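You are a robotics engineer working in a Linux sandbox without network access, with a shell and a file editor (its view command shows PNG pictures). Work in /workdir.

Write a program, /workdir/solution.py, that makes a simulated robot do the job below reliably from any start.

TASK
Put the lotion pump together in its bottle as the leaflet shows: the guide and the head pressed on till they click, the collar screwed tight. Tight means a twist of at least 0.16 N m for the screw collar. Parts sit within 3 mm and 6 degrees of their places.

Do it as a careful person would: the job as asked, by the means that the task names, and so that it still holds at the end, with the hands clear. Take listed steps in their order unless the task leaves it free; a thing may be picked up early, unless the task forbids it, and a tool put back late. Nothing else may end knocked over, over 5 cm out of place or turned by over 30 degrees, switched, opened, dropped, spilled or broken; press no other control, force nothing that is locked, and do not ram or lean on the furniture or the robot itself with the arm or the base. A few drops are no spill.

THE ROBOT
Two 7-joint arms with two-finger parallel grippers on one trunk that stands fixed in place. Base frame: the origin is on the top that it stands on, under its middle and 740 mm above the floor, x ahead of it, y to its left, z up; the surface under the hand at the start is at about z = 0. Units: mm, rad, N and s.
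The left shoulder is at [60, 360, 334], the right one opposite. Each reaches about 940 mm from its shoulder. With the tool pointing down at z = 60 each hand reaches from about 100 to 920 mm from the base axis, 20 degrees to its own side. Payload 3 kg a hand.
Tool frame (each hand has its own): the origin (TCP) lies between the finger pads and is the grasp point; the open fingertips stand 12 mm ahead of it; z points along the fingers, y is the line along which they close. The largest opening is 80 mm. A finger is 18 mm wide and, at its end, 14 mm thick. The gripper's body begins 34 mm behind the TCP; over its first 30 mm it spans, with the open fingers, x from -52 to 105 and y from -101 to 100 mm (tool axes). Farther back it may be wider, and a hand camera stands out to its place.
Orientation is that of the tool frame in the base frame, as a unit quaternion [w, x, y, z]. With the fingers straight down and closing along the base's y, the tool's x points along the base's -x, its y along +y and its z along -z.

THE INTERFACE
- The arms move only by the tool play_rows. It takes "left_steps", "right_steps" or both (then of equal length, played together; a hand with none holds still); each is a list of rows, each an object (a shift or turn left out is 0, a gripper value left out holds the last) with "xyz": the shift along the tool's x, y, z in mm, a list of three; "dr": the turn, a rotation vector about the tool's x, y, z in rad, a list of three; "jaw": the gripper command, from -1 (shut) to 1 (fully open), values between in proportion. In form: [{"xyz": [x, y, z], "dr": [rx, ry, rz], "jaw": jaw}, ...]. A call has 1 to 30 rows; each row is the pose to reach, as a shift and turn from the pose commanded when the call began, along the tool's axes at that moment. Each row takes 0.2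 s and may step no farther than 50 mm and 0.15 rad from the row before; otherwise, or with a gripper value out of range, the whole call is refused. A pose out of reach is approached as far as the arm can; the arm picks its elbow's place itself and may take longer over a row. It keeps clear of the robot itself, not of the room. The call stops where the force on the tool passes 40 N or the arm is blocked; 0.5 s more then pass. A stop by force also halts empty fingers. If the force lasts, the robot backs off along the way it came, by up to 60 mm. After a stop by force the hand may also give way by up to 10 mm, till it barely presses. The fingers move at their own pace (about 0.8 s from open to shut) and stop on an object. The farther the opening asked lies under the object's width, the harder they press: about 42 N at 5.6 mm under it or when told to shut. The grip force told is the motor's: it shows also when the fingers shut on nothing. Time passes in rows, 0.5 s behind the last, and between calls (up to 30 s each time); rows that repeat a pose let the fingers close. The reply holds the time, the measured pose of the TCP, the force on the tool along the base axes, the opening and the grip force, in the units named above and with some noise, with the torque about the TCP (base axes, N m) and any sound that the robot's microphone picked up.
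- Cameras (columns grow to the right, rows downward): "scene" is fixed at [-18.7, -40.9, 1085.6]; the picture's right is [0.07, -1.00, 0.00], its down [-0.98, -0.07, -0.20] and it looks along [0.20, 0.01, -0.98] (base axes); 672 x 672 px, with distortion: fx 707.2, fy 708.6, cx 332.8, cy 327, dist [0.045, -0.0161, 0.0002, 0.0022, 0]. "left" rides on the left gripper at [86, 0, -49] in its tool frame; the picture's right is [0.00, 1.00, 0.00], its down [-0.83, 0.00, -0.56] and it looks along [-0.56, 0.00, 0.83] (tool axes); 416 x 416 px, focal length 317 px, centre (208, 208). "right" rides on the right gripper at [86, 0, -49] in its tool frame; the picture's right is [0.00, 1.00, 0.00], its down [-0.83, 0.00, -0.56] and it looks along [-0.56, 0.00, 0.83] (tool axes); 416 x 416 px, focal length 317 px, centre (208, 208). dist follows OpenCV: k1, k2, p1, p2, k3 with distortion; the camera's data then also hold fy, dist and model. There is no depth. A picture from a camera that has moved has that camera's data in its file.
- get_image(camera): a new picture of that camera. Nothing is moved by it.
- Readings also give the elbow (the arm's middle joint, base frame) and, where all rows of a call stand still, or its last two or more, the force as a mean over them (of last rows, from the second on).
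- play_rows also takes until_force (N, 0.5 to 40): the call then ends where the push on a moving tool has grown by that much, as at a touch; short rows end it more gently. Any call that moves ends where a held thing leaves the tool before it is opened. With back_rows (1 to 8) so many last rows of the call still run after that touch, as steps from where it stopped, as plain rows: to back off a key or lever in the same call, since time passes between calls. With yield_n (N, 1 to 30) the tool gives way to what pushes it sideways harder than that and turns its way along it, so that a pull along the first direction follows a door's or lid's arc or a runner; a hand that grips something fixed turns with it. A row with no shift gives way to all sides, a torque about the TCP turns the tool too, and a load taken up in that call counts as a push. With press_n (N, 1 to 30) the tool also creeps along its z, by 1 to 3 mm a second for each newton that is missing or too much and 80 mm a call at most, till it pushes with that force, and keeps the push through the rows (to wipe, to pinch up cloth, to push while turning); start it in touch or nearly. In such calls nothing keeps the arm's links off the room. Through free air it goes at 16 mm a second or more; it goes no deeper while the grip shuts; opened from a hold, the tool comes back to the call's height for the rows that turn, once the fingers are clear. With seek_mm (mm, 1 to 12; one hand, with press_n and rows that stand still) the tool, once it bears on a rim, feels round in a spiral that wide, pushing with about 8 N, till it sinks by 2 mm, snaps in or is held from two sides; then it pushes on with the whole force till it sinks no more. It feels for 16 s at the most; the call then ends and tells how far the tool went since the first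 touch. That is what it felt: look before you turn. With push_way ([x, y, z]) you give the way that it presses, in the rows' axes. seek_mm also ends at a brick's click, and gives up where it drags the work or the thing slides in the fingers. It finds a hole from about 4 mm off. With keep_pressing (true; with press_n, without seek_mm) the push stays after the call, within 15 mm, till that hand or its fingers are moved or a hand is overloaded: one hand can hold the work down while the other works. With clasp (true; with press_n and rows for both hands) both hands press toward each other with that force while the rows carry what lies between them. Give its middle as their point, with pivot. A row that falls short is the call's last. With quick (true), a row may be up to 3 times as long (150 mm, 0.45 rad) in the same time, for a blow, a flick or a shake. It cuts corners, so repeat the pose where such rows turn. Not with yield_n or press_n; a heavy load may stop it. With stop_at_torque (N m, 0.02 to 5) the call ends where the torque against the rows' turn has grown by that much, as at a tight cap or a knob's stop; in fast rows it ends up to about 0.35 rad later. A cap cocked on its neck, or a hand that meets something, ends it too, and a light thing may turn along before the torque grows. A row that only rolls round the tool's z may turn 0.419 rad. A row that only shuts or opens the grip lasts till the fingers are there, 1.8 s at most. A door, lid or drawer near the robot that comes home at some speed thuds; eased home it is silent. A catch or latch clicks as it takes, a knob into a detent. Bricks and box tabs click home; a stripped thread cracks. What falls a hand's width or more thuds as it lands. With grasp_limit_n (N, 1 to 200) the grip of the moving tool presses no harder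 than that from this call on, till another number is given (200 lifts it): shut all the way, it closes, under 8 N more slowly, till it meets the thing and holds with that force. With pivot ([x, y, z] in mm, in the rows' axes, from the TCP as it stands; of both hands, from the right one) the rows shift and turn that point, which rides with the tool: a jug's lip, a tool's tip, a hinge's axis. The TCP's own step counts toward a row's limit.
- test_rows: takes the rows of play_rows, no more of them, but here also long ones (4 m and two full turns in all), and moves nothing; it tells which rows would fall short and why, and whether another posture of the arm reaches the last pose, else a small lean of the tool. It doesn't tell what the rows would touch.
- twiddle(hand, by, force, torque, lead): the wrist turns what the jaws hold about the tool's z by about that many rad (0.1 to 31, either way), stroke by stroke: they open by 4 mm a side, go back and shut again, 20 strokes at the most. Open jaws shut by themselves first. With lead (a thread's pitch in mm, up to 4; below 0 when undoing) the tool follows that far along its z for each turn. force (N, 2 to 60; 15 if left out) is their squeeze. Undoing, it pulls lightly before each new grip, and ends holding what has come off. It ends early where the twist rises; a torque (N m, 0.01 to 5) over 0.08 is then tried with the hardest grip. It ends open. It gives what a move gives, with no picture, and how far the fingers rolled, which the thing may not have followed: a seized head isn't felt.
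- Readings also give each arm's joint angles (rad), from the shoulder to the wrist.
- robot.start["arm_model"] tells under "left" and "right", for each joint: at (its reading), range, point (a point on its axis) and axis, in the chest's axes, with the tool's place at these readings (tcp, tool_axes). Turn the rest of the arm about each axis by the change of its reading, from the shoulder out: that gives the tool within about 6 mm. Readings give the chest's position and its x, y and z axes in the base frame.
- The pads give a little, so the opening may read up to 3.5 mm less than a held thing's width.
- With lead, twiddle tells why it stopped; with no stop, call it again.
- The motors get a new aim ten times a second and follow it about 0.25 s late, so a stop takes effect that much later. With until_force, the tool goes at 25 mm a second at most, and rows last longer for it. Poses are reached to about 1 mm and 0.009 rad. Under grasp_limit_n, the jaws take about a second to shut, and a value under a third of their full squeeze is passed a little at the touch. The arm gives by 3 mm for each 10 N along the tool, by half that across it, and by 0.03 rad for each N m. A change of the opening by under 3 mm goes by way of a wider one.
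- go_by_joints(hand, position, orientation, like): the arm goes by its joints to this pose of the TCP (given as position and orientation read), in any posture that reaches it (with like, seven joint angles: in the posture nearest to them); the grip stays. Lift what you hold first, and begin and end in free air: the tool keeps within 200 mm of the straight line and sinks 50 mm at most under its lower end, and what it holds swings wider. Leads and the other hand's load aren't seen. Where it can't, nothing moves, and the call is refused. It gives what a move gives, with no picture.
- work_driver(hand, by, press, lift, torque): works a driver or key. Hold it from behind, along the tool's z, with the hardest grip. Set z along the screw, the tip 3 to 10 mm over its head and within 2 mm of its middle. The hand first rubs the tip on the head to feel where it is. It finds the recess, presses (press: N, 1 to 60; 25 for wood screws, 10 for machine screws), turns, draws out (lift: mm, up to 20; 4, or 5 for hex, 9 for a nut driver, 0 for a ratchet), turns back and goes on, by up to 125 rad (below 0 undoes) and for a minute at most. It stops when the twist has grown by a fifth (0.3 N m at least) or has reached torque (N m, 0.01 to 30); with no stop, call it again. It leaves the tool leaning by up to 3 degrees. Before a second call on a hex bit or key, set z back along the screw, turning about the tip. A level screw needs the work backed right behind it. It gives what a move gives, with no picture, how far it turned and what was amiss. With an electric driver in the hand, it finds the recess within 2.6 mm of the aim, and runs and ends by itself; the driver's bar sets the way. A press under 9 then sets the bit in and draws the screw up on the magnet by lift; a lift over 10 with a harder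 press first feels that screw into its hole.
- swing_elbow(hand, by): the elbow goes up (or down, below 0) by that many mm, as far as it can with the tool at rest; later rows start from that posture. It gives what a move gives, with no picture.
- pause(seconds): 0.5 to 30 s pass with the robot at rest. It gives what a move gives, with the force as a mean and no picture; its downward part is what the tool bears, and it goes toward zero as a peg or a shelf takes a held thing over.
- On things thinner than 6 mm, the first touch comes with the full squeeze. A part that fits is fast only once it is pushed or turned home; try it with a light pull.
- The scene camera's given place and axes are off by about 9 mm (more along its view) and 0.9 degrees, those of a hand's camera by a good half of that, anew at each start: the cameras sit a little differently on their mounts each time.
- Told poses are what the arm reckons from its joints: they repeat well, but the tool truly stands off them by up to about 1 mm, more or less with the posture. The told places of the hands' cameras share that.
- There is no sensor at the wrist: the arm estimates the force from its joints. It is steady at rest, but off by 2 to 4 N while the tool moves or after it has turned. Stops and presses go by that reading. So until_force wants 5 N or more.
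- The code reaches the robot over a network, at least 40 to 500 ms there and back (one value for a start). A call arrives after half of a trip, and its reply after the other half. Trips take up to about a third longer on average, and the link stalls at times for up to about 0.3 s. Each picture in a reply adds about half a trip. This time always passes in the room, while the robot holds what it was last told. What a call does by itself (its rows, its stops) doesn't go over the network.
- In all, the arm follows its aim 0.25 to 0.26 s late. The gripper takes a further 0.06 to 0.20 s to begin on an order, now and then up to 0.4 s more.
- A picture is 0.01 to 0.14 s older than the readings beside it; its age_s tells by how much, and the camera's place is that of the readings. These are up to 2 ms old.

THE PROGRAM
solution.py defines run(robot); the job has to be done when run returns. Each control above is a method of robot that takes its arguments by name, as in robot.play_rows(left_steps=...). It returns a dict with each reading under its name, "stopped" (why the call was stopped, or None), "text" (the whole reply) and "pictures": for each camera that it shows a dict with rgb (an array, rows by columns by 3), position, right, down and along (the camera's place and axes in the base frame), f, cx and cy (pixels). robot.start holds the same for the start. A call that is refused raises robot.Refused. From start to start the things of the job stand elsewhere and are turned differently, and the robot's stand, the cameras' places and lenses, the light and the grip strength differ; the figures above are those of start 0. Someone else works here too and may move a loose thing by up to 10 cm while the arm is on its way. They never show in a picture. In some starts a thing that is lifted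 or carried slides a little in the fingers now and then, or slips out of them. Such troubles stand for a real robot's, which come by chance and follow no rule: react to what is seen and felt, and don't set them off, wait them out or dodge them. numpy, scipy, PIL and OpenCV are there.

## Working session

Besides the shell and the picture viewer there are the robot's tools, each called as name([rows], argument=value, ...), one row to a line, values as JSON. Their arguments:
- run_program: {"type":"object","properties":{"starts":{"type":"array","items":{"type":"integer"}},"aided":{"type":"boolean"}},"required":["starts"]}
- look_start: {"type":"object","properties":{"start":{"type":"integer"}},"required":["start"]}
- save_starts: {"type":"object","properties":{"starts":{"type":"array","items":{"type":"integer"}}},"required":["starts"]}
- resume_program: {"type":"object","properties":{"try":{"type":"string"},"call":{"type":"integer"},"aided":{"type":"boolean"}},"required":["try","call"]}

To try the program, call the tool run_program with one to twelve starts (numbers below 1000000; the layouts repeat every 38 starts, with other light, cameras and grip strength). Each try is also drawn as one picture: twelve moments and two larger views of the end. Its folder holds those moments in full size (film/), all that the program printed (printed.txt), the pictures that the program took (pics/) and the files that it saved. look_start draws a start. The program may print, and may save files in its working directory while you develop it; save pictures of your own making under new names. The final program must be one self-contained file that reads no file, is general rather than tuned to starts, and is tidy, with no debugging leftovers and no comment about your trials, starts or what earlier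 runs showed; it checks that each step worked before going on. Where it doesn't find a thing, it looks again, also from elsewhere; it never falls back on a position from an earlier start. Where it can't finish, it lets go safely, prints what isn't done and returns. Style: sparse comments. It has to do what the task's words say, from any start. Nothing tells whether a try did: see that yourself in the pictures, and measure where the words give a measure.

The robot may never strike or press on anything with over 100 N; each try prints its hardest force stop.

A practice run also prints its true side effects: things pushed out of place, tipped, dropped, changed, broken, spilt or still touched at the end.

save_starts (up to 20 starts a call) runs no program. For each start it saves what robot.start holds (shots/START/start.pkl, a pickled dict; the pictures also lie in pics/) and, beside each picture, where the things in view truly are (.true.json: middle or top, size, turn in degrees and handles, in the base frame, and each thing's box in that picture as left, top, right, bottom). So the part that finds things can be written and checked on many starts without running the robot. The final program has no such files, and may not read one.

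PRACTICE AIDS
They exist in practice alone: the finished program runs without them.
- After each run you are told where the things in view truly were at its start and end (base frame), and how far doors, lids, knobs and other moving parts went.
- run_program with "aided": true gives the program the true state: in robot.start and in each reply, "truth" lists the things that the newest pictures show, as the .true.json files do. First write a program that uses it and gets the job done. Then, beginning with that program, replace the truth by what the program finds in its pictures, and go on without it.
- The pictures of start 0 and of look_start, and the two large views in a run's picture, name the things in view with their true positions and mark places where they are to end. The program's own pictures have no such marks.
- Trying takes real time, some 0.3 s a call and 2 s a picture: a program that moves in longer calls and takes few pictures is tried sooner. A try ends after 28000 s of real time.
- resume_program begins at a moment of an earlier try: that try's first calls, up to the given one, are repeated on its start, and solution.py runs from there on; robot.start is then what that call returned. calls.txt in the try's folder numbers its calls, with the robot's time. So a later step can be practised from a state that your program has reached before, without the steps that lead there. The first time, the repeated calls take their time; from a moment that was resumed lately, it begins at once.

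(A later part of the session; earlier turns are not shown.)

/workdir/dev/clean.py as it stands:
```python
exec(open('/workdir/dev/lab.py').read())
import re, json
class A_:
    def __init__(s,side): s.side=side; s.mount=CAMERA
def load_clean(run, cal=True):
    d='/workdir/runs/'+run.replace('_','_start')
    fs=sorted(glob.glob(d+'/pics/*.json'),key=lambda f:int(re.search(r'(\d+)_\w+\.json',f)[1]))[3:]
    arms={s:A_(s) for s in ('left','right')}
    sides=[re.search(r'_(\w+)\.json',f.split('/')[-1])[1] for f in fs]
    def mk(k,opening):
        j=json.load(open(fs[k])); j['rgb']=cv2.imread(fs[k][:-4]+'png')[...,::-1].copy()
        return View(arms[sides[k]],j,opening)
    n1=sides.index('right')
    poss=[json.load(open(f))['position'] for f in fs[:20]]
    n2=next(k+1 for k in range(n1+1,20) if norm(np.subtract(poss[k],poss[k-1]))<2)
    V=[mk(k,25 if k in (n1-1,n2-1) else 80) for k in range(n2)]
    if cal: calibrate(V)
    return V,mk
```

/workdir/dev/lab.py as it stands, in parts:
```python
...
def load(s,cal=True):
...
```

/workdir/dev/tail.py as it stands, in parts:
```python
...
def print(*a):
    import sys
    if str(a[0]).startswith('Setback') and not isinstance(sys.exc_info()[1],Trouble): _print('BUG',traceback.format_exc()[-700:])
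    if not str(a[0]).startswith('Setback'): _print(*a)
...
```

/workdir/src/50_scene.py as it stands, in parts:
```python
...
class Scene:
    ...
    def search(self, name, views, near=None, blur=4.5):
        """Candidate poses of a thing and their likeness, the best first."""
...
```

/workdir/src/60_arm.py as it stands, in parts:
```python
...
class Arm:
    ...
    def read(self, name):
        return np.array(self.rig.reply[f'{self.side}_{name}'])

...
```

run_program(starts=[230,231,232,233,234,235,236,237,238,239])

```text
start 230: the program ran to its end; ended at 732 s after 434 calls; force stops 0; side effects: none; picture: runs/058_start230/film.png
truly, at the start (base frame, mm): bottle holder middle [260.0, -120.0, 19.0], turned -90.0 degrees; oblong lotion bottle middle [364.0, 207.0, 72.0], turned 123.0 degrees; pump barrel middle [222.0, 275.0, 43.0], turned -83.0 degrees; dip tube middle [450.0, 53.0, 38.0], turned 79.0 degrees; steel valve ball middle [284.0, -455.0, 6.0], turned 73.0 degrees; pump spring middle [315.0, -368.0, 29.0], turned -86.0 degrees; pump plunger middle [398.0, -307.0, 40.0], turned -150.0 degrees; stem guide middle [420.0, -419.0, 12.0], turned -151.0 degrees; screw collar middle [146.0, -79.0, 11.0], turned 60.0 degrees; pump head middle [387.0, -108.0, 12.0], turned -23.0 degrees; lotion pump leaflet middle [562.0, -376.0, 133.0], turned -99.0 degrees; small pump parts board middle [311.0, -331.0, 11.0], turned -88.0 degrees
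truly, at the end (base frame, mm): bottle holder middle [260.0, -120.0, 19.0], turned -91.0 degrees; oblong lotion bottle middle [260.0, -120.0, 77.0], turned 88.0 degrees; pump barrel middle [259.0, -120.0, 117.0], turned -47.0 degrees; dip tube middle [259.0, -120.0, 56.0], turned 12.0 degrees; pump plunger middle [260.0, -119.0, 165.0], turned -138.0 degrees; stem guide middle [259.0, -120.0, 161.0], turned 66.0 degrees; screw collar middle [260.0, -120.0, 139.0], turned -11.0 degrees; pump head middle [260.0, -140.0, 196.0], turned -90.0 degrees
The guide clicked.
The collar bore a twist of 0.44 N m.
The head clicked.
The pump is assembled.

start 231: the program ran to its end; ended at 926 s after 527 calls; force stops 0; side effects: none; picture: runs/058_start231/film.png
truly, at the start (base frame, mm): bottle holder middle [235.0, -11.0, 19.0], turned 101.0 degrees; oblong lotion bottle middle [183.0, 145.0, 76.0], turned 166.0 degrees; pump barrel middle [229.0, 249.0, 52.0], turned -22.0 degrees; dip tube middle [302.0, 214.0, 47.0], turned 11.0 degrees; pump spring middle [93.0, 46.0, 20.0], turned 4.0 degrees; pump plunger middle [279.0, -242.0, 40.0], turned -83.0 degrees; stem guide middle [490.0, -39.0, 9.0], turned 153.0 degrees; screw collar middle [505.0, 225.0, 11.0], turned 4.0 degrees; pump head middle [420.0, 17.0, 12.0], turned -114.0 degrees; lotion pump leaflet middle [573.0, -294.0, 133.0], turned -92.0 degrees
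truly, at the end (base frame, mm): bottle holder middle [235.0, -11.0, 19.0], turned 101.0 degrees; oblong lotion bottle middle [235.0, -11.0, 77.0], turned -80.0 degrees; pump barrel middle [235.0, -11.0, 117.0], turned 19.0 degrees; dip tube middle [235.0, -10.0, 56.0], turned -40.0 degrees; pump plunger middle [235.0, -10.0, 165.0], turned -119.0 degrees; stem guide middle [235.0, -11.0, 161.0], turned 157.0 degrees; screw collar middle [235.0, -11.0, 139.0], turned -37.0 degrees; pump head middle [238.0, -31.0, 195.0], turned -79.0 degrees
Setback: the bottle slipped out of the fingers.
The guide clicked.
The collar bore a twist of 0.61 N m.
The head clicked.
The pump is assembled.

start 232: the program ran to its end; ended at 824 s after 462 calls; force stops 0; side effects: none; picture: runs/058_start232/film.png
truly, at the start (base frame, mm): bottle holder middle [211.0, -8.0, 19.0], turned -89.0 degrees; oblong lotion bottle middle [318.0, 326.0, 75.0], turned -73.0 degrees; pump barrel middle [106.0, 133.0, 43.0], turned -111.0 degrees; dip tube middle [364.0, 56.0, 38.0], turned -56.0 degrees; steel valve ball middle [219.0, -277.0, 15.0], turned 90.0 degrees; pump spring middle [157.0, -267.0, 29.0], turned -4.0 degrees; pump plunger middle [151.0, -181.0, 40.0], turned -68.0 degrees; stem guide middle [8.0, -104.0, 9.0], turned 130.0 degrees; screw collar middle [439.0, -5.0, 11.0], turned 157.0 degrees; pump head middle [220.0, -207.0, 21.0], turned 61.0 degrees; lotion pump leaflet middle [494.0, -283.0, 133.0], turned -99.0 degrees; large pump parts board middle [268.0, 211.0, 20.0], turned -84.0 degrees
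truly, at the end (base frame, mm): bottle holder middle [212.0, -9.0, 19.0], turned -91.0 degrees; oblong lotion bottle middle [212.0, -9.0, 77.0], turned -92.0 degrees; pump barrel middle [212.0, -10.0, 117.0], turned -90.0 degrees; pump plunger middle [212.0, -9.0, 165.0], turned -47.0 degrees; stem guide middle [212.0, -10.0, 161.0], turned 1.0 degrees; screw collar middle [212.0, -9.0, 139.0], turned 126.0 degrees; pump head middle [213.0, -30.0, 196.0], turned -88.0 degrees
Setback: no clear way for the arm.
The guide clicked.
The collar bore a twist of 0.73 N m.
The head clicked.
The pump is assembled.

start 233: the program ran to its end; ended at 851 s after 525 calls; force stops 0; side effects: none; picture: runs/058_start233/film.png
truly, at the start (base frame, mm): bottle holder middle [199.0, 193.0, 19.0], turned -165.0 degrees; oblong lotion bottle middle [466.0, 397.0, 72.0], turned 13.0 degrees; pump barrel middle [227.0, 481.0, 52.0], turned 65.0 degrees; dip tube middle [485.0, 315.0, 38.0], turned -22.0 degrees; steel valve ball middle [441.0, -34.0, 6.0], turned 86.0 degrees; pump spring middle [316.0, 212.0, 20.0], turned -81.0 degrees; pump plunger middle [331.0, -70.0, 40.0], turned 143.0 degrees; stem guide middle [169.0, -172.0, 9.0], turned 47.0 degrees; screw collar middle [48.0, 175.0, 11.0], turned 10.0 degrees; pump head middle [226.0, 40.0, 21.0], turned -37.0 degrees; lotion pump leaflet middle [545.0, -54.0, 133.0], turned -86.0 degrees; small pump parts board middle [307.0, -14.0, 11.0], turned -89.0 degrees; large pump parts board middle [322.0, 412.0, 20.0], turned -85.0 degrees
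truly, at the end (base frame, mm): bottle holder middle [199.0, 193.0, 19.0], turned -165.0 degrees; oblong lotion bottle middle [199.0, 193.0, 77.0], turned 14.0 degrees; pump barrel middle [200.0, 193.0, 117.0], turned 5.0 degrees; dip tube middle [200.0, 192.0, 56.0], turned -112.0 degrees; stem guide middle [200.0, 193.0, 161.0], turned 0.0 degrees; screw collar middle [199.0, 193.0, 139.0], turned 99.0 degrees; pump head middle [220.0, 197.0, 196.0], turned 14.0 degrees
The guide clicked.
The collar bore a twist of 0.50 N m.
The head clicked.
The pump is assembled.

start 234: the program ran to its end; ended at 676 s after 444 calls; force stops 0; side effects: none; picture: runs/058_start234/film.png
truly, at the start (base frame, mm): bottle holder middle [223.0, -112.0, 19.0], turned -91.0 degrees; oblong lotion bottle middle [407.0, -120.0, 27.0], turned 175.0 degrees; pump barrel middle [406.0, 248.0, 43.0], turned 29.0 degrees; dip tube middle [196.0, 139.0, 47.0], turned -137.0 degrees; steel valve ball middle [392.0, -330.0, 15.0], turned 135.0 degrees; pump plunger middle [490.0, -116.0, 31.0], turned 115.0 degrees; stem guide middle [337.0, -151.0, 12.0], turned 157.0 degrees; pump head middle [230.0, -426.0, 12.0], turned 75.0 degrees; lotion pump leaflet middle [551.0, -372.0, 133.0], turned -84.0 degrees; large pump parts board middle [305.0, 90.0, 20.0], turned -90.0 degrees; small pump parts board middle [295.0, -320.0, 11.0], turned -90.0 degrees
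truly, at the end (base frame, mm): bottle holder middle [223.0, -112.0, 19.0], turned -92.0 degrees; oblong lotion bottle middle [222.0, -112.0, 77.0], turned 88.0 degrees; pump barrel middle [222.0, -111.0, 117.0], turned -10.0 degrees; dip tube middle [222.0, -111.0, 56.0], turned -99.0 degrees; pump plunger middle [222.0, -111.0, 165.0], turned 98.0 degrees; stem guide middle [222.0, -111.0, 161.0], turned 106.0 degrees; screw collar middle [222.0, -112.0, 139.0], turned -85.0 degrees; pump head middle [221.0, -132.0, 196.0], turned -91.0 degrees
The guide clicked.
The collar bore a twist of 0.70 N m.
The head clicked.
The pump is assembled.

start 235: the program ran to its end; ended at 655 s after 442 calls; force stops 0; side effects: none; picture: runs/058_start235/film.png
truly, at the start (base frame, mm): bottle holder middle [215.0, 32.0, 19.0], turned -92.0 degrees; oblong lotion bottle middle [303.0, 256.0, 76.0], turned -42.0 degrees; pump barrel middle [405.0, 187.0, 43.0], turned -142.0 degrees; dip tube middle [91.0, -40.0, 38.0], turned -103.0 degrees; steel valve ball middle [319.0, 106.0, 6.0], turned -94.0 degrees; pump spring middle [371.0, -173.0, 20.0], turned -35.0 degrees; pump plunger middle [430.0, 90.0, 31.0], turned 142.0 degrees; stem guide middle [90.0, 65.0, 9.0], turned 76.0 degrees; screw collar middle [157.0, 198.0, 20.0], turned -116.0 degrees; pump head middle [211.0, -153.0, 21.0], turned -174.0 degrees; lotion pump leaflet middle [513.0, -242.0, 133.0], turned -91.0 degrees; large pump parts board middle [258.0, 261.0, 20.0], turned -94.0 degrees
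truly, at the end (base frame, mm): bottle holder middle [215.0, 32.0, 19.0], turned -92.0 degrees; oblong lotion bottle middle [215.0, 33.0, 77.0], turned -92.0 degrees; pump barrel middle [214.0, 33.0, 117.0], turned 172.0 degrees; dip tube middle [214.0, 32.0, 56.0], turned -129.0 degrees; pump plunger middle [214.0, 33.0, 165.0], turned 152.0 degrees; stem guide middle [214.0, 33.0, 161.0], turned 11.0 degrees; screw collar middle [215.0, 33.0, 139.0], turned -121.0 degrees; pump head middle [213.0, 12.0, 195.0], turned -94.0 degrees
The guide clicked.
The collar bore a twist of 0.44 N m.
The head clicked.
The pump is assembled.

start 236: the program ran to its end; ended at 721 s after 508 calls; force stops 0; side effects: none; picture: runs/058_start236/film.png
truly, at the start (base frame, mm): bottle holder middle [331.0, 98.0, 19.0], turned 167.0 degrees; oblong lotion bottle middle [132.0, 66.0, 67.0], turned 110.0 degrees; pump barrel middle [299.0, 374.0, 52.0], turned -151.0 degrees; dip tube middle [577.0, 227.0, 38.0], turned 127.0 degrees; steel valve ball middle [447.0, 134.0, 6.0], turned 53.0 degrees; pump spring middle [263.0, -221.0, 9.0], turned 179.0 degrees; pump plunger middle [113.0, -20.0, 31.0], turned -42.0 degrees; stem guide middle [214.0, -173.0, 18.0], turned -177.0 degrees; screw collar middle [514.0, 348.0, 11.0], turned 108.0 degrees; pump head middle [100.0, -158.0, 12.0], turned -121.0 degrees; lotion pump leaflet middle [570.0, -199.0, 133.0], turned -84.0 degrees; large pump parts board middle [305.0, 290.0, 20.0], turned -90.0 degrees
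truly, at the end (base frame, mm): bottle holder middle [331.0, 99.0, 19.0], turned 161.0 degrees; oblong lotion bottle middle [332.0, 99.0, 77.0], turned 160.0 degrees; pump barrel middle [332.0, 100.0, 117.0], turned 116.0 degrees; pump plunger middle [332.0, 100.0, 165.0], turned -48.0 degrees; stem guide middle [332.0, 100.0, 161.0], turned -109.0 degrees; screw collar middle [332.0, 99.0, 139.0], turned 45.0 degrees; pump head middle [312.0, 105.0, 196.0], turned 167.0 degrees
Setback: the bottle slipped out of the fingers.
Setback: the bottle is not in its place.
The guide clicked.
The collar bore a twist of 0.75 N m.
The head clicked.
The pump is assembled.

start 237: the program ran to its end; ended at 992 s after 568 calls; force stops 0; side effects: none; picture: runs/058_start237/film.png
truly, at the start (base frame, mm): bottle holder middle [255.0, -21.0, 19.0], turned -85.0 degrees; oblong lotion bottle middle [432.0, 35.0, 27.0], turned -168.0 degrees; pump barrel middle [223.0, 184.0, 52.0], turned -166.0 degrees; dip tube middle [404.0, 309.0, 47.0], turned 48.0 degrees; steel valve ball middle [181.0, -210.0, 6.0], turned -158.0 degrees; pump spring middle [272.0, -227.0, 29.0], turned 46.0 degrees; pump plunger middle [391.0, -301.0, 40.0], turned 14.0 degrees; stem guide middle [319.0, -290.0, 18.0], turned 131.0 degrees; screw collar middle [79.0, 198.0, 11.0], turned 27.0 degrees; pump head middle [376.0, -34.0, 12.0], turned 121.0 degrees; lotion pump leaflet middle [544.0, -262.0, 133.0], turned -91.0 degrees; small pump parts board middle [295.0, -220.0, 11.0], turned -90.0 degrees; large pump parts board middle [315.0, 207.0, 20.0], turned -79.0 degrees
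truly, at the end (base frame, mm): bottle holder middle [255.0, -21.0, 19.0], turned -86.0 degrees; oblong lotion bottle middle [255.0, -20.0, 77.0], turned -87.0 degrees; pump barrel middle [255.0, -19.0, 117.0], turned 141.0 degrees; pump plunger middle [255.0, -19.0, 165.0], turned 42.0 degrees; stem guide middle [255.0, -19.0, 161.0], turned 113.0 degrees; screw collar middle [255.0, -20.0, 139.0], turned 81.0 degrees; pump head middle [254.0, 2.0, 196.0], turned 94.0 degrees
Setback: the spring is not in its place.
The guide clicked.
The collar bore a twist of 0.31 N m.
The head clicked.
The pump is assembled.

start 238: the program ran to its end; ended at 771 s after 483 calls; force stops 0; side effects: none; picture: runs/058_start238/film.png
truly, at the start (base frame, mm): bottle holder middle [158.0, 29.0, 19.0], turned 178.0 degrees; oblong lotion bottle middle [386.0, 101.0, 67.0], turned -9.0 degrees; pump barrel middle [491.0, 264.0, 43.0], turned -44.0 degrees; dip tube middle [431.0, 206.0, 38.0], turned -54.0 degrees; steel valve ball middle [315.0, -213.0, 15.0], turned 160.0 degrees; pump spring middle [292.0, -278.0, 20.0], turned -68.0 degrees; pump plunger middle [245.0, -171.0, 40.0], turned 170.0 degrees; stem guide middle [360.0, -162.0, 13.0], turned 88.0 degrees; screw collar middle [304.0, 333.0, 20.0], turned 56.0 degrees; pump head middle [341.0, -49.0, 12.0], turned -62.0 degrees; lotion pump leaflet middle [500.0, -219.0, 133.0], turned -87.0 degrees; large pump parts board middle [238.0, 261.0, 20.0], turned -88.0 degrees
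truly, at the end (base frame, mm): bottle holder middle [158.0, 28.0, 19.0], turned 177.0 degrees; oblong lotion bottle middle [158.0, 28.0, 77.0], turned -3.0 degrees; pump barrel middle [158.0, 27.0, 117.0], turned -157.0 degrees; dip tube middle [159.0, 28.0, 56.0], turned -97.0 degrees; pump plunger middle [158.0, 27.0, 165.0], turned -147.0 degrees; stem guide middle [158.0, 27.0, 161.0], turned -79.0 degrees; screw collar middle [158.0, 28.0, 139.0], turned -5.0 degrees; pump head middle [179.0, 25.0, 196.0], turned -4.0 degrees
Setback: the bottle slipped out of the fingers.
The guide clicked.
The collar bore a twist of 0.57 N m.
The head clicked.
The pump is assembled.

start 239: the program ran to its end; ended at 861 s after 478 calls; force stops 0; side effects: none; picture: runs/058_start239/film.png
truly, at the start (base frame, mm): bottle holder middle [326.0, -14.0, 19.0], turned 76.0 degrees; oblong lotion bottle middle [479.0, 288.0, 67.0], turned 166.0 degrees; pump barrel middle [219.0, 195.0, 52.0], turned 58.0 degrees; dip tube middle [317.0, 326.0, 38.0], turned 63.0 degrees; steel valve ball middle [354.0, -330.0, 6.0], turned 161.0 degrees; pump spring middle [198.0, 25.0, 20.0], turned 74.0 degrees; pump plunger middle [184.0, -14.0, 31.0], turned 84.0 degrees; stem guide middle [407.0, -320.0, 9.0], turned 56.0 degrees; screw collar middle [118.0, -5.0, 11.0], turned 13.0 degrees; pump head middle [303.0, -177.0, 21.0], turned -34.0 degrees; lotion pump leaflet middle [553.0, -300.0, 133.0], turned -90.0 degrees; small pump parts board middle [295.0, -220.0, 11.0], turned -90.0 degrees; large pump parts board middle [305.0, 190.0, 20.0], turned -90.0 degrees
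truly, at the end (base frame, mm): bottle holder middle [326.0, -14.0, 19.0], turned 76.0 degrees; oblong lotion bottle middle [326.0, -14.0, 77.0], turned 75.0 degrees; pump barrel middle [326.0, -14.0, 117.0], turned 41.0 degrees; dip tube middle [327.0, -15.0, 56.0], turned 3.0 degrees; pump plunger middle [326.0, -14.0, 165.0], turned 91.0 degrees; stem guide middle [326.0, -14.0, 161.0], turned 156.0 degrees; screw collar middle [326.0, -14.0, 139.0], turned -26.0 degrees; pump head middle [321.0, -34.0, 195.0], turned -104.0 degrees
truly, parts that move: panel lamp button slides from 0 (shut) to 3 (open) mm: -0 at the start, -0 to -0 on the way, -0 at the end
Setback: the guide is no longer where it was seen.
The guide clicked.
The collar bore a twist of 0.69 N m.
The head clicked.
The pump is assembled.
```

```bash
cd /workdir && cat dev/bore.py && python3 dev/bore.py 058 230,260,-120 231,235,-11 232,212,-9 233,199,193 234,222,-112 235,215,33 236,332,99 237,255,-20 238,158,28 239,326,-14
```

```text
import sys,glob,json,cv2,numpy as np,re
rows=[]
for a in sys.argv[2:]:
    s,x,y=a.split(','); c=np.array([float(x),float(y)])
    fs=sorted(glob.glob(f'/workdir/runs/{sys.argv[1]}_start{s}/pics/*.json'),key=lambda f:int(re.search(r'(\d+)_\w+\.json',f)[1]))
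    def crop(f,z,r):
        j=json.load(open(f)); p=np.array([j['right'],j['down'],j['along']])@(np.r_[c,z]-j['position'])
        u=np.array([j['cx'],j['cy']])+j['f']*p[:2]/p[2]; k=75/(r*j['f']/p[2])
        im=cv2.warpAffine(cv2.imread(f[:-4]+'png'),np.array([[k,0,75-k*u[0]],[0,k,75-k*u[1]]]),(150,150),flags=cv2.INTER_CUBIC)
        return (255*(im/max(np.quantile(im,.99),30)).clip(0,1)**.7).astype(np.uint8)
    bore=[]
    for f in fs:
        j=json.load(open(f)); p=np.array(j['position'])
        if np.hypot(*(p[:2]-c))<4 and min(abs(p[2]-290),abs(p[2]-330))<4: bore.append(f)
    ims=[crop(f,95,24) for f in bore[-3:]]
    while len(ims)<3: ims.append(np.zeros((150,150,3),np.uint8))
    ims.append(crop(fs[-1],165,60))
    im=np.hstack(ims); cv2.putText(im,f'{s} ({len(bore)})',(3,14),0,.5,(0,255,0),1); rows.append(im)
if len(rows)%2: rows.append(0*rows[0])
cv2.imwrite('/tmp/a.png',np.vstack([np.hstack(rows[i:i+2]) for i in range(0,len(rows),2)]))
```

View /tmp/a.png

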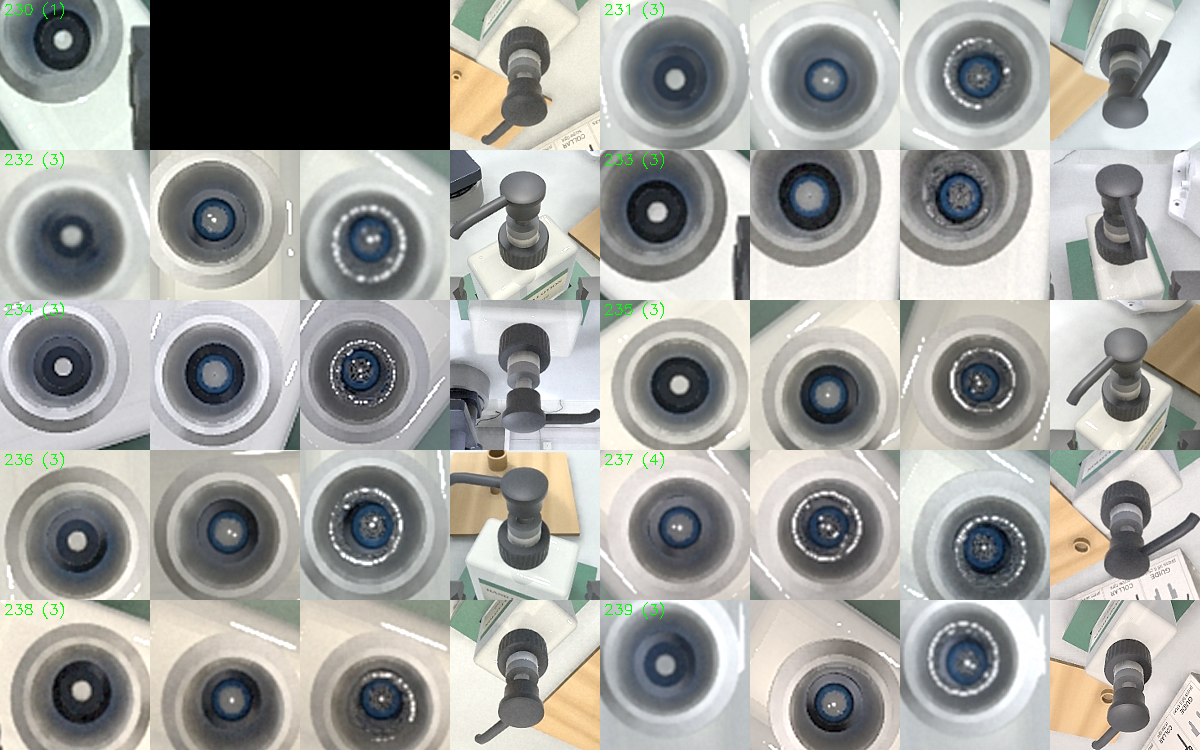

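```bash
cd /workdir && sed -i 's/np.hypot(\*(p\[:2\]-c))<4 and/np.hypot(*(p[:2]-c))<7 and/' dev/bore.py && python3 dev/bore.py 058 230,260,-120 && cp /tmp/a.png /tmp/b.png; cat > dev/t6.py <<'E'
exec(open('/workdir/dev/clean.py').read())
sets={'058':'230,260,-120 231,235,-11 232,212,-9 233,199,193 234,222,-112 235,215,33 236,332,99 237,255,-20 238,158,28 239,326,-14',
'056':'220,316,57 221,191,86 222,244,-115 223,293,-115 224,296,-26 225,255,43 226,261,-119 227,328,-82 228,309,-31 229,260,-19'}
for run,items in sets.items():
  for a in items.split():
    s,x,y=a.split(','); c=np.array([float(x),float(y)])
    fs=sorted(glob.glob(f'/workdir/runs/{run}_start{s}/pics/*.json'),key=lambda f:int(re.search(r'(\d+)_\w+\.json',f)[1]))[3:]
    print(s,[(k,f[-9],(p[:2]-c).round(1).tolist()) for k,f in enumerate(fs) for p in [np.array(json.load(open(f))['position'])] if np.hypot(*(p[:2]-c))<7 and min(abs(p[2]-290),abs(p[2]-330))<4])
E
python3 dev/t6.py; grep -h -B1 "BORE" runs/0{42,43,44,55,57}_*/log.txt | grep BORE | wc -l; for p in tube ball spring; do echo $p; cat runs/0{37,38,42,43,44,55,57}_*/log.txt | awk -v p=$p '/ verify /{n=$4} /BORE/{if(n==p)print}' | python3 -c "
import sys,re
r=[eval(l[l.index('{'):]) for l in sys.stdin]
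for k in r[0]: print('  ',k,sorted(x[k] for x in r)[:6],sorted(x[k] for x in r)[-4:])"; done
```

```text
230 [(41, 'i', [-3.5, -1.7]), (49, 'i', [-4.9, -1.7]), (57, 'i', [-4.5, -1.1])]
231 [(64, 'i', [-0.5, 1.3]), (72, 'i', [-0.1, 1.9]), (80, 'i', [0.1, 1.7])]
232 [(41, 'i', [-0.6, -0.7]), (49, 'l', [0.0, -0.8]), (57, 'i', [-0.5, -0.1])]
233 [(41, 'l', [1.8, -2.3]), (66, 'i', [-0.5, -1.4]), (74, 'i', [0.5, -1.5])]
234 [(46, 'l', [0.6, -1.4]), (54, 'l', [-0.5, -1.1]), (62, 'l', [2.3, 0.5])]
235 [(41, 'l', [2.2, 1.0]), (49, 'l', [2.5, 0.1]), (57, 'l', [2.5, 0.1])]
236 [(61, 'i', [-3.0, 0.2]), (69, 'i', [-2.1, -0.3]), (82, 'l', [1.1, 0.8])]
237 [(46, 'l', [1.7, 1.3]), (54, 'l', [0.6, 0.6]), (62, 'l', [0.8, 1.2]), (101, 'i', [1.4, 0.5])]
238 [(59, 'l', [2.4, -1.1]), (67, 'l', [1.1, -1.1]), (75, 'l', [1.4, -1.1]), (98, 'l', [-4.9, 2.2])]
239 [(41, 'i', [1.4, -0.7]), (49, 'l', [-0.5, -0.5]), (57, 'i', [1.1, -0.2])]
220 [(81, 'i', [1.1, 0.4]), (89, 'i', [1.5, 0.1]), (97, 'i', [1.1, -0.4])]
221 [(44, 'l', [-0.8, 1.0]), (52, 'i', [-1.7, 1.4]), (78, 'i', [-1.4, 1.5])]
222 [(41, 'l', [1.5, 0.3]), (49, 'l', [0.4, 0.4]), (57, 'l', [1.1, 0.0])]
223 [(41, 'l', [0.8, -0.9]), (49, 'i', [1.3, -0.3]), (57, 'l', [0.3, -1.0])]
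224 [(41, 'l', [0.1, -0.9]), (49, 'l', [-1.2, 0.4]), (57, 'l', [-0.9, -0.8])]
225 [(41, 'l', [2.1, -1.3]), (66, 'l', [2.3, -0.2]), (74, 'l', [3.0, -1.1])]
226 [(41, 'i', [0.3, 1.5]), (49, 'i', [0.5, 1.5]), (65, 'l', [1.9, 0.9])]
227 [(41, 'i', [0.2, -0.5]), (49, 'i', [1.0, -0.4]), (57, 'l', [-0.1, 0.5])]
228 [(41, 'l', [-2.5, -1.9]), (49, 'i', [-1.7, -1.3]), (57, 'l', [-1.1, -1.6])]
229 [(53, 'i', [1.2, 2.7]), (61, 'l', [1.4, 1.4]), (69, 'l', [1.1, 1.6])]
33
tube
   tube [1.56, 1.6, 1.77, 1.78, 1.88, 1.89] [2.01, 2.03, 2.08, 2.19]
   ball [-0.24, -0.23, -0.07, -0.05, -0.05, -0.05] [0.01, 0.03, 0.28, 0.47]
   spring [-0.35, -0.16, -0.04, 0.14, 0.14, 0.22] [0.62, 0.69, 0.88, 0.98]
ball
   tube [0.3, 0.3, 0.32, 0.34, 0.37, 0.37] [0.51, 0.54, 0.56, 0.58]
   ball [1.93, 1.98, 2.0, 2.12, 2.13, 2.14] [2.23, 2.33, 2.39, 2.5]
   spring [0.02, 0.03, 0.16, 0.23, 0.36, 0.37] [0.54, 0.56, 0.56, 0.64]
spring
   tube [0.16, 0.19, 0.25, 0.27, 0.36, 0.47] [0.58, 0.62, 0.91, 0.92]
   ball [0.39, 0.65, 0.72, 0.73, 0.76, 0.9] [1.05, 1.06, 1.1, 1.3]
   spring [1.16, 1.25, 1.3, 1.32, 1.33, 1.34] [1.64, 1.66, 1.92, 1.92]
```

View /tmp/b.png

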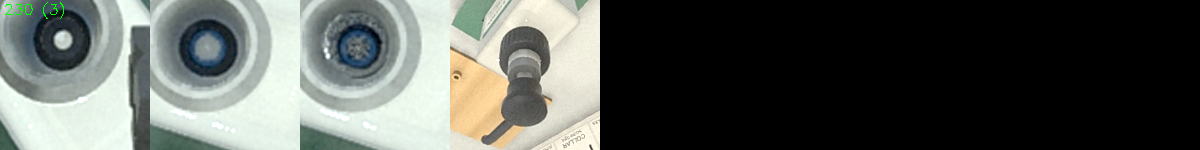

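run_program(starts=[240,241,242,243,244,245,246,247,248,249])

```text
start 240: the program ran to its end; ended at 709 s after 465 calls; force stops 0; side effects: none; picture: runs/059_start240/film.png
truly, at the start (base frame, mm): bottle holder middle [164.0, -23.0, 19.0], turned 67.0 degrees; oblong lotion bottle middle [109.0, 189.0, 67.0], turned -102.0 degrees; pump barrel middle [218.0, 265.0, 52.0], turned 112.0 degrees; dip tube middle [394.0, 395.0, 38.0], turned 66.0 degrees; steel valve ball middle [383.0, -135.0, 15.0], turned 50.0 degrees; pump spring middle [298.0, -158.0, 29.0], turned -139.0 degrees; pump plunger middle [485.0, 68.0, 31.0], turned 109.0 degrees; stem guide middle [78.0, -165.0, 9.0], turned -143.0 degrees; screw collar middle [314.0, 20.0, 11.0], turned 146.0 degrees; pump head middle [450.0, -11.0, 12.0], turned 45.0 degrees; lotion pump leaflet middle [525.0, -279.0, 133.0], turned -93.0 degrees; large pump parts board middle [305.0, 190.0, 20.0], turned -90.0 degrees
truly, at the end (base frame, mm): bottle holder middle [162.0, -23.0, 19.0], turned 64.0 degrees; oblong lotion bottle middle [163.0, -23.0, 77.0], turned -117.0 degrees; pump barrel middle [162.0, -22.0, 117.0], turned 161.0 degrees; dip tube middle [162.0, -22.0, 56.0], turned 11.0 degrees; pump plunger middle [162.0, -22.0, 165.0], turned 108.0 degrees; stem guide middle [162.0, -22.0, 161.0], turned -22.0 degrees; screw collar middle [163.0, -23.0, 139.0], turned -167.0 degrees; pump head middle [154.0, -41.0, 196.0], turned -113.0 degrees
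Setback: a move fell short (out of reach).
The guide clicked.
The collar bore a twist of 0.58 N m.
The head clicked.
The pump is assembled.

start 241: the program ran to its end; ended at 884 s after 526 calls; force stops 0; side effects: none; picture: runs/059_start241/film.png
truly, at the start (base frame, mm): bottle holder middle [330.0, -31.0, 19.0], turned 143.0 degrees; oblong lotion bottle middle [131.0, 208.0, 27.0], turned 78.0 degrees; pump barrel middle [344.0, 325.0, 43.0], turned -178.0 degrees; dip tube middle [132.0, 23.0, 38.0], turned 63.0 degrees; steel valve ball middle [198.0, -228.0, 15.0], turned -167.0 degrees; pump spring middle [155.0, -239.0, 20.0], turned -72.0 degrees; pump plunger middle [105.0, 74.0, 31.0], turned 24.0 degrees; stem guide middle [362.0, -340.0, 9.0], turned -48.0 degrees; screw collar middle [383.0, 150.0, 20.0], turned -153.0 degrees; pump head middle [138.0, -135.0, 12.0], turned 97.0 degrees; lotion pump leaflet middle [551.0, -304.0, 133.0], turned -90.0 degrees; large pump parts board middle [321.0, 181.0, 20.0], turned -88.0 degrees
truly, at the end (base frame, mm): bottle holder middle [330.0, -31.0, 19.0], turned 143.0 degrees; oblong lotion bottle middle [331.0, -31.0, 77.0], turned 142.0 degrees; pump barrel middle [331.0, -31.0, 117.0], turned 98.0 degrees; dip tube middle [331.0, -31.0, 56.0], turned 38.0 degrees; pump plunger middle [331.0, -31.0, 165.0], turned -44.0 degrees; stem guide middle [331.0, -31.0, 161.0], turned -7.0 degrees; screw collar middle [331.0, -31.0, 139.0], turned 176.0 degrees; pump head middle [315.0, -19.0, 196.0], turned 143.0 degrees
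Setback: a move fell short (out of reach).
The guide clicked.
The collar bore a twist of 0.54 N m.
The head clicked.
The pump is assembled.

start 242: the program ran to its end; ended at 858 s after 551 calls; force stops 0; side effects: none; picture: runs/059_start242/film.png
truly, at the start (base frame, mm): bottle holder middle [221.0, -28.0, 19.0], turned -40.0 degrees; oblong lotion bottle middle [377.0, 373.0, 67.0], turned -35.0 degrees; pump barrel middle [108.0, 216.0, 43.0], turned -28.0 degrees; dip tube middle [245.0, 323.0, 7.0], turned -6.0 degrees; pump spring middle [254.0, -264.0, 29.0], turned -144.0 degrees; pump plunger middle [149.0, -176.0, 8.0], turned 94.0 degrees; stem guide middle [344.0, -359.0, 9.0], turned 30.0 degrees; screw collar middle [216.0, 216.0, 20.0], turned 100.0 degrees; pump head middle [299.0, -160.0, 21.0], turned -14.0 degrees; lotion pump leaflet middle [531.0, -289.0, 133.0], turned -95.0 degrees; large pump parts board middle [315.0, 178.0, 20.0], turned -92.0 degrees; small pump parts board middle [294.0, -223.0, 11.0], turned -87.0 degrees
truly, at the end (base frame, mm): bottle holder middle [221.0, -28.0, 19.0], turned -40.0 degrees; oblong lotion bottle middle [221.0, -28.0, 77.0], turned -41.0 degrees; pump barrel middle [221.0, -28.0, 117.0], turned 50.0 degrees; dip tube middle [220.0, -28.0, 56.0], turned 87.0 degrees; pump plunger middle [220.0, -28.0, 165.0], turned 77.0 degrees; stem guide middle [221.0, -28.0, 161.0], turned 112.0 degrees; screw collar middle [221.0, -28.0, 139.0], turned 145.0 degrees; pump head middle [236.0, -42.0, 197.0], turned -40.0 degrees
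The guide clicked.
The collar bore a twist of 0.34 N m.
The head clicked.
The pump is assembled.

start 243: the program ran to its end; ended at 795 s after 501 calls; force stops 0; side effects: none; picture: runs/059_start243/film.png
truly, at the start (base frame, mm): bottle holder middle [320.0, 27.0, 19.0], turned -94.0 degrees; oblong lotion bottle middle [347.0, 341.0, 76.0], turned -37.0 degrees; pump barrel middle [501.0, 266.0, 43.0], turned -73.0 degrees; dip tube middle [459.0, 163.0, 38.0], turned -92.0 degrees; steel valve ball middle [171.0, -54.0, 6.0], turned 60.0 degrees; pump spring middle [81.0, 11.0, 20.0], turned 130.0 degrees; pump plunger middle [221.0, -174.0, 40.0], turned 132.0 degrees; stem guide middle [246.0, -231.0, 18.0], turned 50.0 degrees; screw collar middle [46.0, -101.0, 11.0], turned -110.0 degrees; pump head middle [475.0, 43.0, 12.0], turned 107.0 degrees; lotion pump leaflet middle [568.0, -239.0, 133.0], turned -91.0 degrees; small pump parts board middle [308.0, -186.0, 11.0], turned -87.0 degrees; large pump parts board middle [303.0, 256.0, 20.0], turned -92.0 degrees
truly, at the end (base frame, mm): bottle holder middle [320.0, 27.0, 19.0], turned -94.0 degrees; oblong lotion bottle middle [319.0, 26.0, 77.0], turned -94.0 degrees; pump barrel middle [319.0, 26.0, 117.0], turned -117.0 degrees; dip tube middle [319.0, 25.0, 56.0], turned 163.0 degrees; pump plunger middle [319.0, 25.0, 165.0], turned 123.0 degrees; stem guide middle [319.0, 26.0, 161.0], turned 64.0 degrees; screw collar middle [319.0, 26.0, 139.0], turned -122.0 degrees; pump head middle [320.0, 46.0, 196.0], turned 86.0 degrees
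Setback: the bottle slipped out of the fingers.
Setback: the bottle is not in its place.
The guide clicked.
The collar bore a twist of 0.53 N m.
The head clicked.
The pump is assembled.

start 244: the program ran to its end; ended at 641 s after 419 calls; force stops 0; side effects: none; picture: runs/059_start244/film.png
truly, at the start (base frame, mm): bottle holder middle [263.0, 0.0, 19.0], turned -89.0 degrees; oblong lotion bottle middle [498.0, 48.0, 67.0], turned 116.0 degrees; pump barrel middle [368.0, 223.0, 52.0], turned -56.0 degrees; dip tube middle [410.0, -26.0, 38.0], turned 13.0 degrees; steel valve ball middle [371.0, -211.0, 15.0], turned 92.0 degrees; pump spring middle [353.0, -90.0, 9.0], turned -178.0 degrees; pump plunger middle [162.0, 16.0, 31.0], turned -81.0 degrees; stem guide middle [157.0, -175.0, 9.0], turned -23.0 degrees; screw collar middle [317.0, 340.0, 11.0], turned 14.0 degrees; pump head middle [374.0, -303.0, 12.0], turned 157.0 degrees; lotion pump leaflet middle [554.0, -298.0, 133.0], turned -94.0 degrees; large pump parts board middle [305.0, 190.0, 20.0], turned -90.0 degrees
truly, at the end (base frame, mm): bottle holder middle [263.0, 0.0, 19.0], turned -90.0 degrees; oblong lotion bottle middle [263.0, 1.0, 77.0], turned 90.0 degrees; pump barrel middle [262.0, 1.0, 117.0], turned -104.0 degrees; stem guide middle [262.0, 1.0, 161.0], turned -12.0 degrees; screw collar middle [263.0, 1.0, 139.0], turned -63.0 degrees; pump head middle [263.0, -19.0, 197.0], turned -89.0 degrees
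The guide clicked.
The collar bore a twist of 0.58 N m.
The head clicked.
The pump is assembled.

start 245: the program ran to its end; ended at 673 s after 446 calls; force stops 0; side effects: none; picture: runs/059_start245/film.png
truly, at the start (base frame, mm): bottle holder middle [269.0, 66.0, 19.0], turned -91.0 degrees; oblong lotion bottle middle [496.0, 134.0, 67.0], turned -121.0 degrees; pump barrel middle [167.0, 230.0, 43.0], turned -53.0 degrees; dip tube middle [340.0, 220.0, 47.0], turned 110.0 degrees; steel valve ball middle [361.0, -95.0, 15.0], turned 77.0 degrees; pump spring middle [277.0, -192.0, 29.0], turned -1.0 degrees; pump plunger middle [149.0, -105.0, 31.0], turned -75.0 degrees; stem guide middle [85.0, -198.0, 9.0], turned 135.0 degrees; screw collar middle [403.0, 267.0, 20.0], turned -153.0 degrees; pump head middle [252.0, -103.0, 21.0], turned 129.0 degrees; lotion pump leaflet middle [532.0, -173.0, 133.0], turned -94.0 degrees; large pump parts board middle [326.0, 309.0, 20.0], turned -87.0 degrees; small pump parts board middle [296.0, -114.0, 11.0], turned -91.0 degrees
truly, at the end (base frame, mm): bottle holder middle [270.0, 66.0, 19.0], turned -92.0 degrees; oblong lotion bottle middle [270.0, 67.0, 77.0], turned -93.0 degrees; pump barrel middle [271.0, 67.0, 117.0], turned -51.0 degrees; dip tube middle [271.0, 68.0, 56.0], turned 130.0 degrees; pump plunger middle [271.0, 68.0, 165.0], turned -85.0 degrees; stem guide middle [271.0, 67.0, 161.0], turned 82.0 degrees; screw collar middle [270.0, 67.0, 139.0], turned 136.0 degrees; pump head middle [271.0, 88.0, 196.0], turned 89.0 degrees
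The guide clicked.
The collar bore a twist of 0.62 N m.
The head clicked.
The pump is assembled.

start 246: the program ran to its end; ended at 605 s after 411 calls; force stops 0; side effects: none; picture: runs/059_start246/film.png
truly, at the start (base frame, mm): bottle holder middle [305.0, 178.0, 19.0], turned 104.0 degrees; oblong lotion bottle middle [372.0, 548.0, 67.0], turned 158.0 degrees; pump barrel middle [415.0, 241.0, 43.0], turned 21.0 degrees; dip tube middle [259.0, 474.0, 47.0], turned 138.0 degrees; steel valve ball middle [159.0, -60.0, 6.0], turned 82.0 degrees; pump spring middle [346.0, -33.0, 29.0], turned -54.0 degrees; pump plunger middle [251.0, -105.0, 40.0], turned -119.0 degrees; stem guide middle [321.0, -99.0, 18.0], turned 61.0 degrees; screw collar middle [232.0, 581.0, 11.0], turned 91.0 degrees; pump head middle [163.0, 195.0, 12.0], turned 137.0 degrees; lotion pump leaflet middle [568.0, -79.0, 133.0], turned -106.0 degrees; large pump parts board middle [285.0, 383.0, 20.0], turned -94.0 degrees; small pump parts board middle [298.0, -32.0, 11.0], turned -88.0 degrees
truly, at the end (base frame, mm): bottle holder middle [305.0, 178.0, 19.0], turned 104.0 degrees; oblong lotion bottle middle [305.0, 179.0, 77.0], turned 104.0 degrees; pump barrel middle [305.0, 179.0, 117.0], turned 7.0 degrees; dip tube middle [305.0, 179.0, 56.0], turned 127.0 degrees; pump plunger middle [306.0, 179.0, 165.0], turned -43.0 degrees; stem guide middle [305.0, 179.0, 161.0], turned 141.0 degrees; screw collar middle [305.0, 179.0, 139.0], turned 12.0 degrees; pump head middle [301.0, 199.0, 196.0], turned 104.0 degrees
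The guide clicked.
The collar bore a twist of 0.56 N m.
The head clicked.
The pump is assembled.

start 247: the program ran to its end; ended at 647 s after 420 calls; force stops 0; side effects: none; picture: runs/059_start247/film.png
truly, at the start (base frame, mm): bottle holder middle [284.0, -114.0, 19.0], turned -172.0 degrees; oblong lotion bottle middle [511.0, 128.0, 67.0], turned 105.0 degrees; pump barrel middle [440.0, -38.0, 43.0], turned -81.0 degrees; dip tube middle [355.0, 83.0, 47.0], turned 172.0 degrees; steel valve ball middle [360.0, -420.0, 6.0], turned -32.0 degrees; pump spring middle [518.0, -136.0, 20.0], turned 159.0 degrees; stem guide middle [349.0, -502.0, 9.0], turned -167.0 degrees; screw collar middle [354.0, 170.0, 20.0], turned 69.0 degrees; pump head middle [326.0, -263.0, 21.0], turned 8.0 degrees; lotion pump leaflet middle [568.0, -394.0, 133.0], turned -81.0 degrees; small pump parts board middle [295.0, -324.0, 11.0], turned -94.0 degrees; large pump parts board middle [289.0, 103.0, 20.0], turned -96.0 degrees
truly, at the end (base frame, mm): bottle holder middle [284.0, -114.0, 19.0], turned -172.0 degrees; oblong lotion bottle middle [284.0, -114.0, 77.0], turned 8.0 degrees; pump barrel middle [283.0, -114.0, 117.0], turned -124.0 degrees; pump plunger middle [283.0, -114.0, 165.0], turned -114.0 degrees; stem guide middle [283.0, -114.0, 161.0], turned -115.0 degrees; screw collar middle [284.0, -114.0, 139.0], turned 85.0 degrees; pump head middle [304.0, -111.0, 196.0], turned 8.0 degrees
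The guide clicked.
The collar bore a twist of 0.47 N m.
The head clicked.
The pump is assembled.

start 248: the program ran to its end; ended at 856 s after 525 calls; force stops 0; side effects: none; picture: runs/059_start248/film.png
truly, at the start (base frame, mm): bottle holder middle [260.0, 30.0, 19.0], turned -90.0 degrees; oblong lotion bottle middle [410.0, 133.0, 74.0], turned -21.0 degrees; pump barrel middle [302.0, 149.0, 52.0], turned -115.0 degrees; dip tube middle [300.0, 233.0, 47.0], turned -54.0 degrees; steel valve ball middle [264.0, -95.0, 15.0], turned 160.0 degrees; pump spring middle [386.0, -22.0, 20.0], turned 139.0 degrees; pump plunger middle [126.0, 177.0, 31.0], turned 117.0 degrees; stem guide middle [171.0, -136.0, 13.0], turned 108.0 degrees; screw collar middle [6.0, 107.0, 11.0], turned -79.0 degrees; pump head middle [532.0, 176.0, 12.0], turned -145.0 degrees; lotion pump leaflet middle [556.0, -240.0, 133.0], turned -89.0 degrees; large pump parts board middle [285.0, 223.0, 20.0], turned -92.0 degrees; small pump parts board middle [295.0, -163.0, 11.0], turned -88.0 degrees
truly, at the end (base frame, mm): bottle holder middle [260.0, 30.0, 19.0], turned -90.0 degrees; oblong lotion bottle middle [260.0, 30.0, 77.0], turned -90.0 degrees; pump barrel middle [260.0, 29.0, 117.0], turned -146.0 degrees; dip tube middle [261.0, 29.0, 56.0], turned -115.0 degrees; pump plunger middle [260.0, 30.0, 165.0], turned 59.0 degrees; stem guide middle [260.0, 29.0, 161.0], turned 109.0 degrees; screw collar middle [260.0, 30.0, 139.0], turned 114.0 degrees; pump head middle [260.0, 50.0, 196.0], turned 90.0 degrees
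The guide clicked.
The collar bore a twist of 0.31 N m.
The head clicked.
The pump is assembled.

start 249: the program ran to its end; ended at 621 s after 419 calls; force stops 0; side effects: none; picture: runs/059_start249/film.png
truly, at the start (base frame, mm): bottle holder middle [155.0, 88.0, 19.0], turned -94.0 degrees; oblong lotion bottle middle [344.0, 414.0, 73.0], turned -56.0 degrees; pump barrel middle [368.0, 141.0, 43.0], turned -28.0 degrees; dip tube middle [230.0, 264.0, 47.0], turned -156.0 degrees; steel valve ball middle [382.0, 57.0, 6.0], turned -90.0 degrees; pump spring middle [372.0, -185.0, 29.0], turned -26.0 degrees; pump plunger middle [301.0, 84.0, 31.0], turned 168.0 degrees; stem guide middle [489.0, 56.0, 9.0], turned 73.0 degrees; screw collar middle [563.0, 114.0, 11.0], turned -119.0 degrees; pump head middle [238.0, -132.0, 21.0], turned -50.0 degrees; lotion pump leaflet middle [554.0, -194.0, 133.0], turned -90.0 degrees; large pump parts board middle [323.0, 294.0, 20.0], turned -93.0 degrees
truly, at the end (base frame, mm): bottle holder middle [155.0, 88.0, 19.0], turned -94.0 degrees; oblong lotion bottle middle [155.0, 87.0, 77.0], turned -94.0 degrees; pump barrel middle [155.0, 87.0, 117.0], turned -118.0 degrees; dip tube middle [155.0, 87.0, 56.0], turned -148.0 degrees; pump plunger middle [155.0, 86.0, 165.0], turned -174.0 degrees; stem guide middle [155.0, 87.0, 161.0], turned 46.0 degrees; screw collar middle [155.0, 87.0, 139.0], turned 102.0 degrees; pump head middle [154.0, 65.0, 196.0], turned -94.0 degrees
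The guide clicked.
The collar bore a twist of 0.43 N m.
The head clicked.
The pump is assembled.
```

```bash
cd /workdir && sed -i 's/np.hypot(\*(p\[:2\]-c))<7 and/np.hypot(*(p[:2]-c))<5.3 and/' dev/bore.py && python3 dev/bore.py 059 240,162,-22 241,331,-31 242,221,-28 243,319,26 244,262,1 245,271,67 246,305,179 247,283,-114 248,260,29 249,155,87; cmp solution.py dev/final_v4.py && cmp solution.py runs/059_start249/solution.py && echo identical; grep -n "open(\|pickle\|truth\|import \|#" solution.py; python3 -m pyflakes solution.py 2>&1 | head
```

```text
identical
2:import copy
3:import itertools
4:from collections import namedtuple
5:from contextlib import suppress
7:import cv2
8:import numpy as np
9:from scipy.ndimage import map_coordinates, maximum_filter
10:from scipy.spatial.transform import Rotation
11:from scipy.special import softmax
101:# Arm kinematics
180:# Obstacles are prisms (pose, half sizes, corner radius); the arm is a set of spheres (x, y, z, radius).
274:# An outline is a list of short pieces: centre, direction times length, signed radius, side that it must face.
432:# Seeing
639:# Finding things
839:# Moving
1054:# Looking round. A lookout is a camera place, yaw and lean for the left arm; the right arm mirrors it.
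1218:# Choosing a hold. A part goes onto another; its foot ends at `seat` and is let go at `release` above the table.
1219:# `slack` is how far short of that it may stop. A grip is a width, its span along the axis and its number of sides.
1251:    if sides == 2:  # Flat faces may also be gripped near their edge.
1327:# Making room for the fingers by pushing
1619:            # A head that stops short may already cling to the stem, and lifting it would pull the plunger out.
python3.13: No module named pyflakes
```

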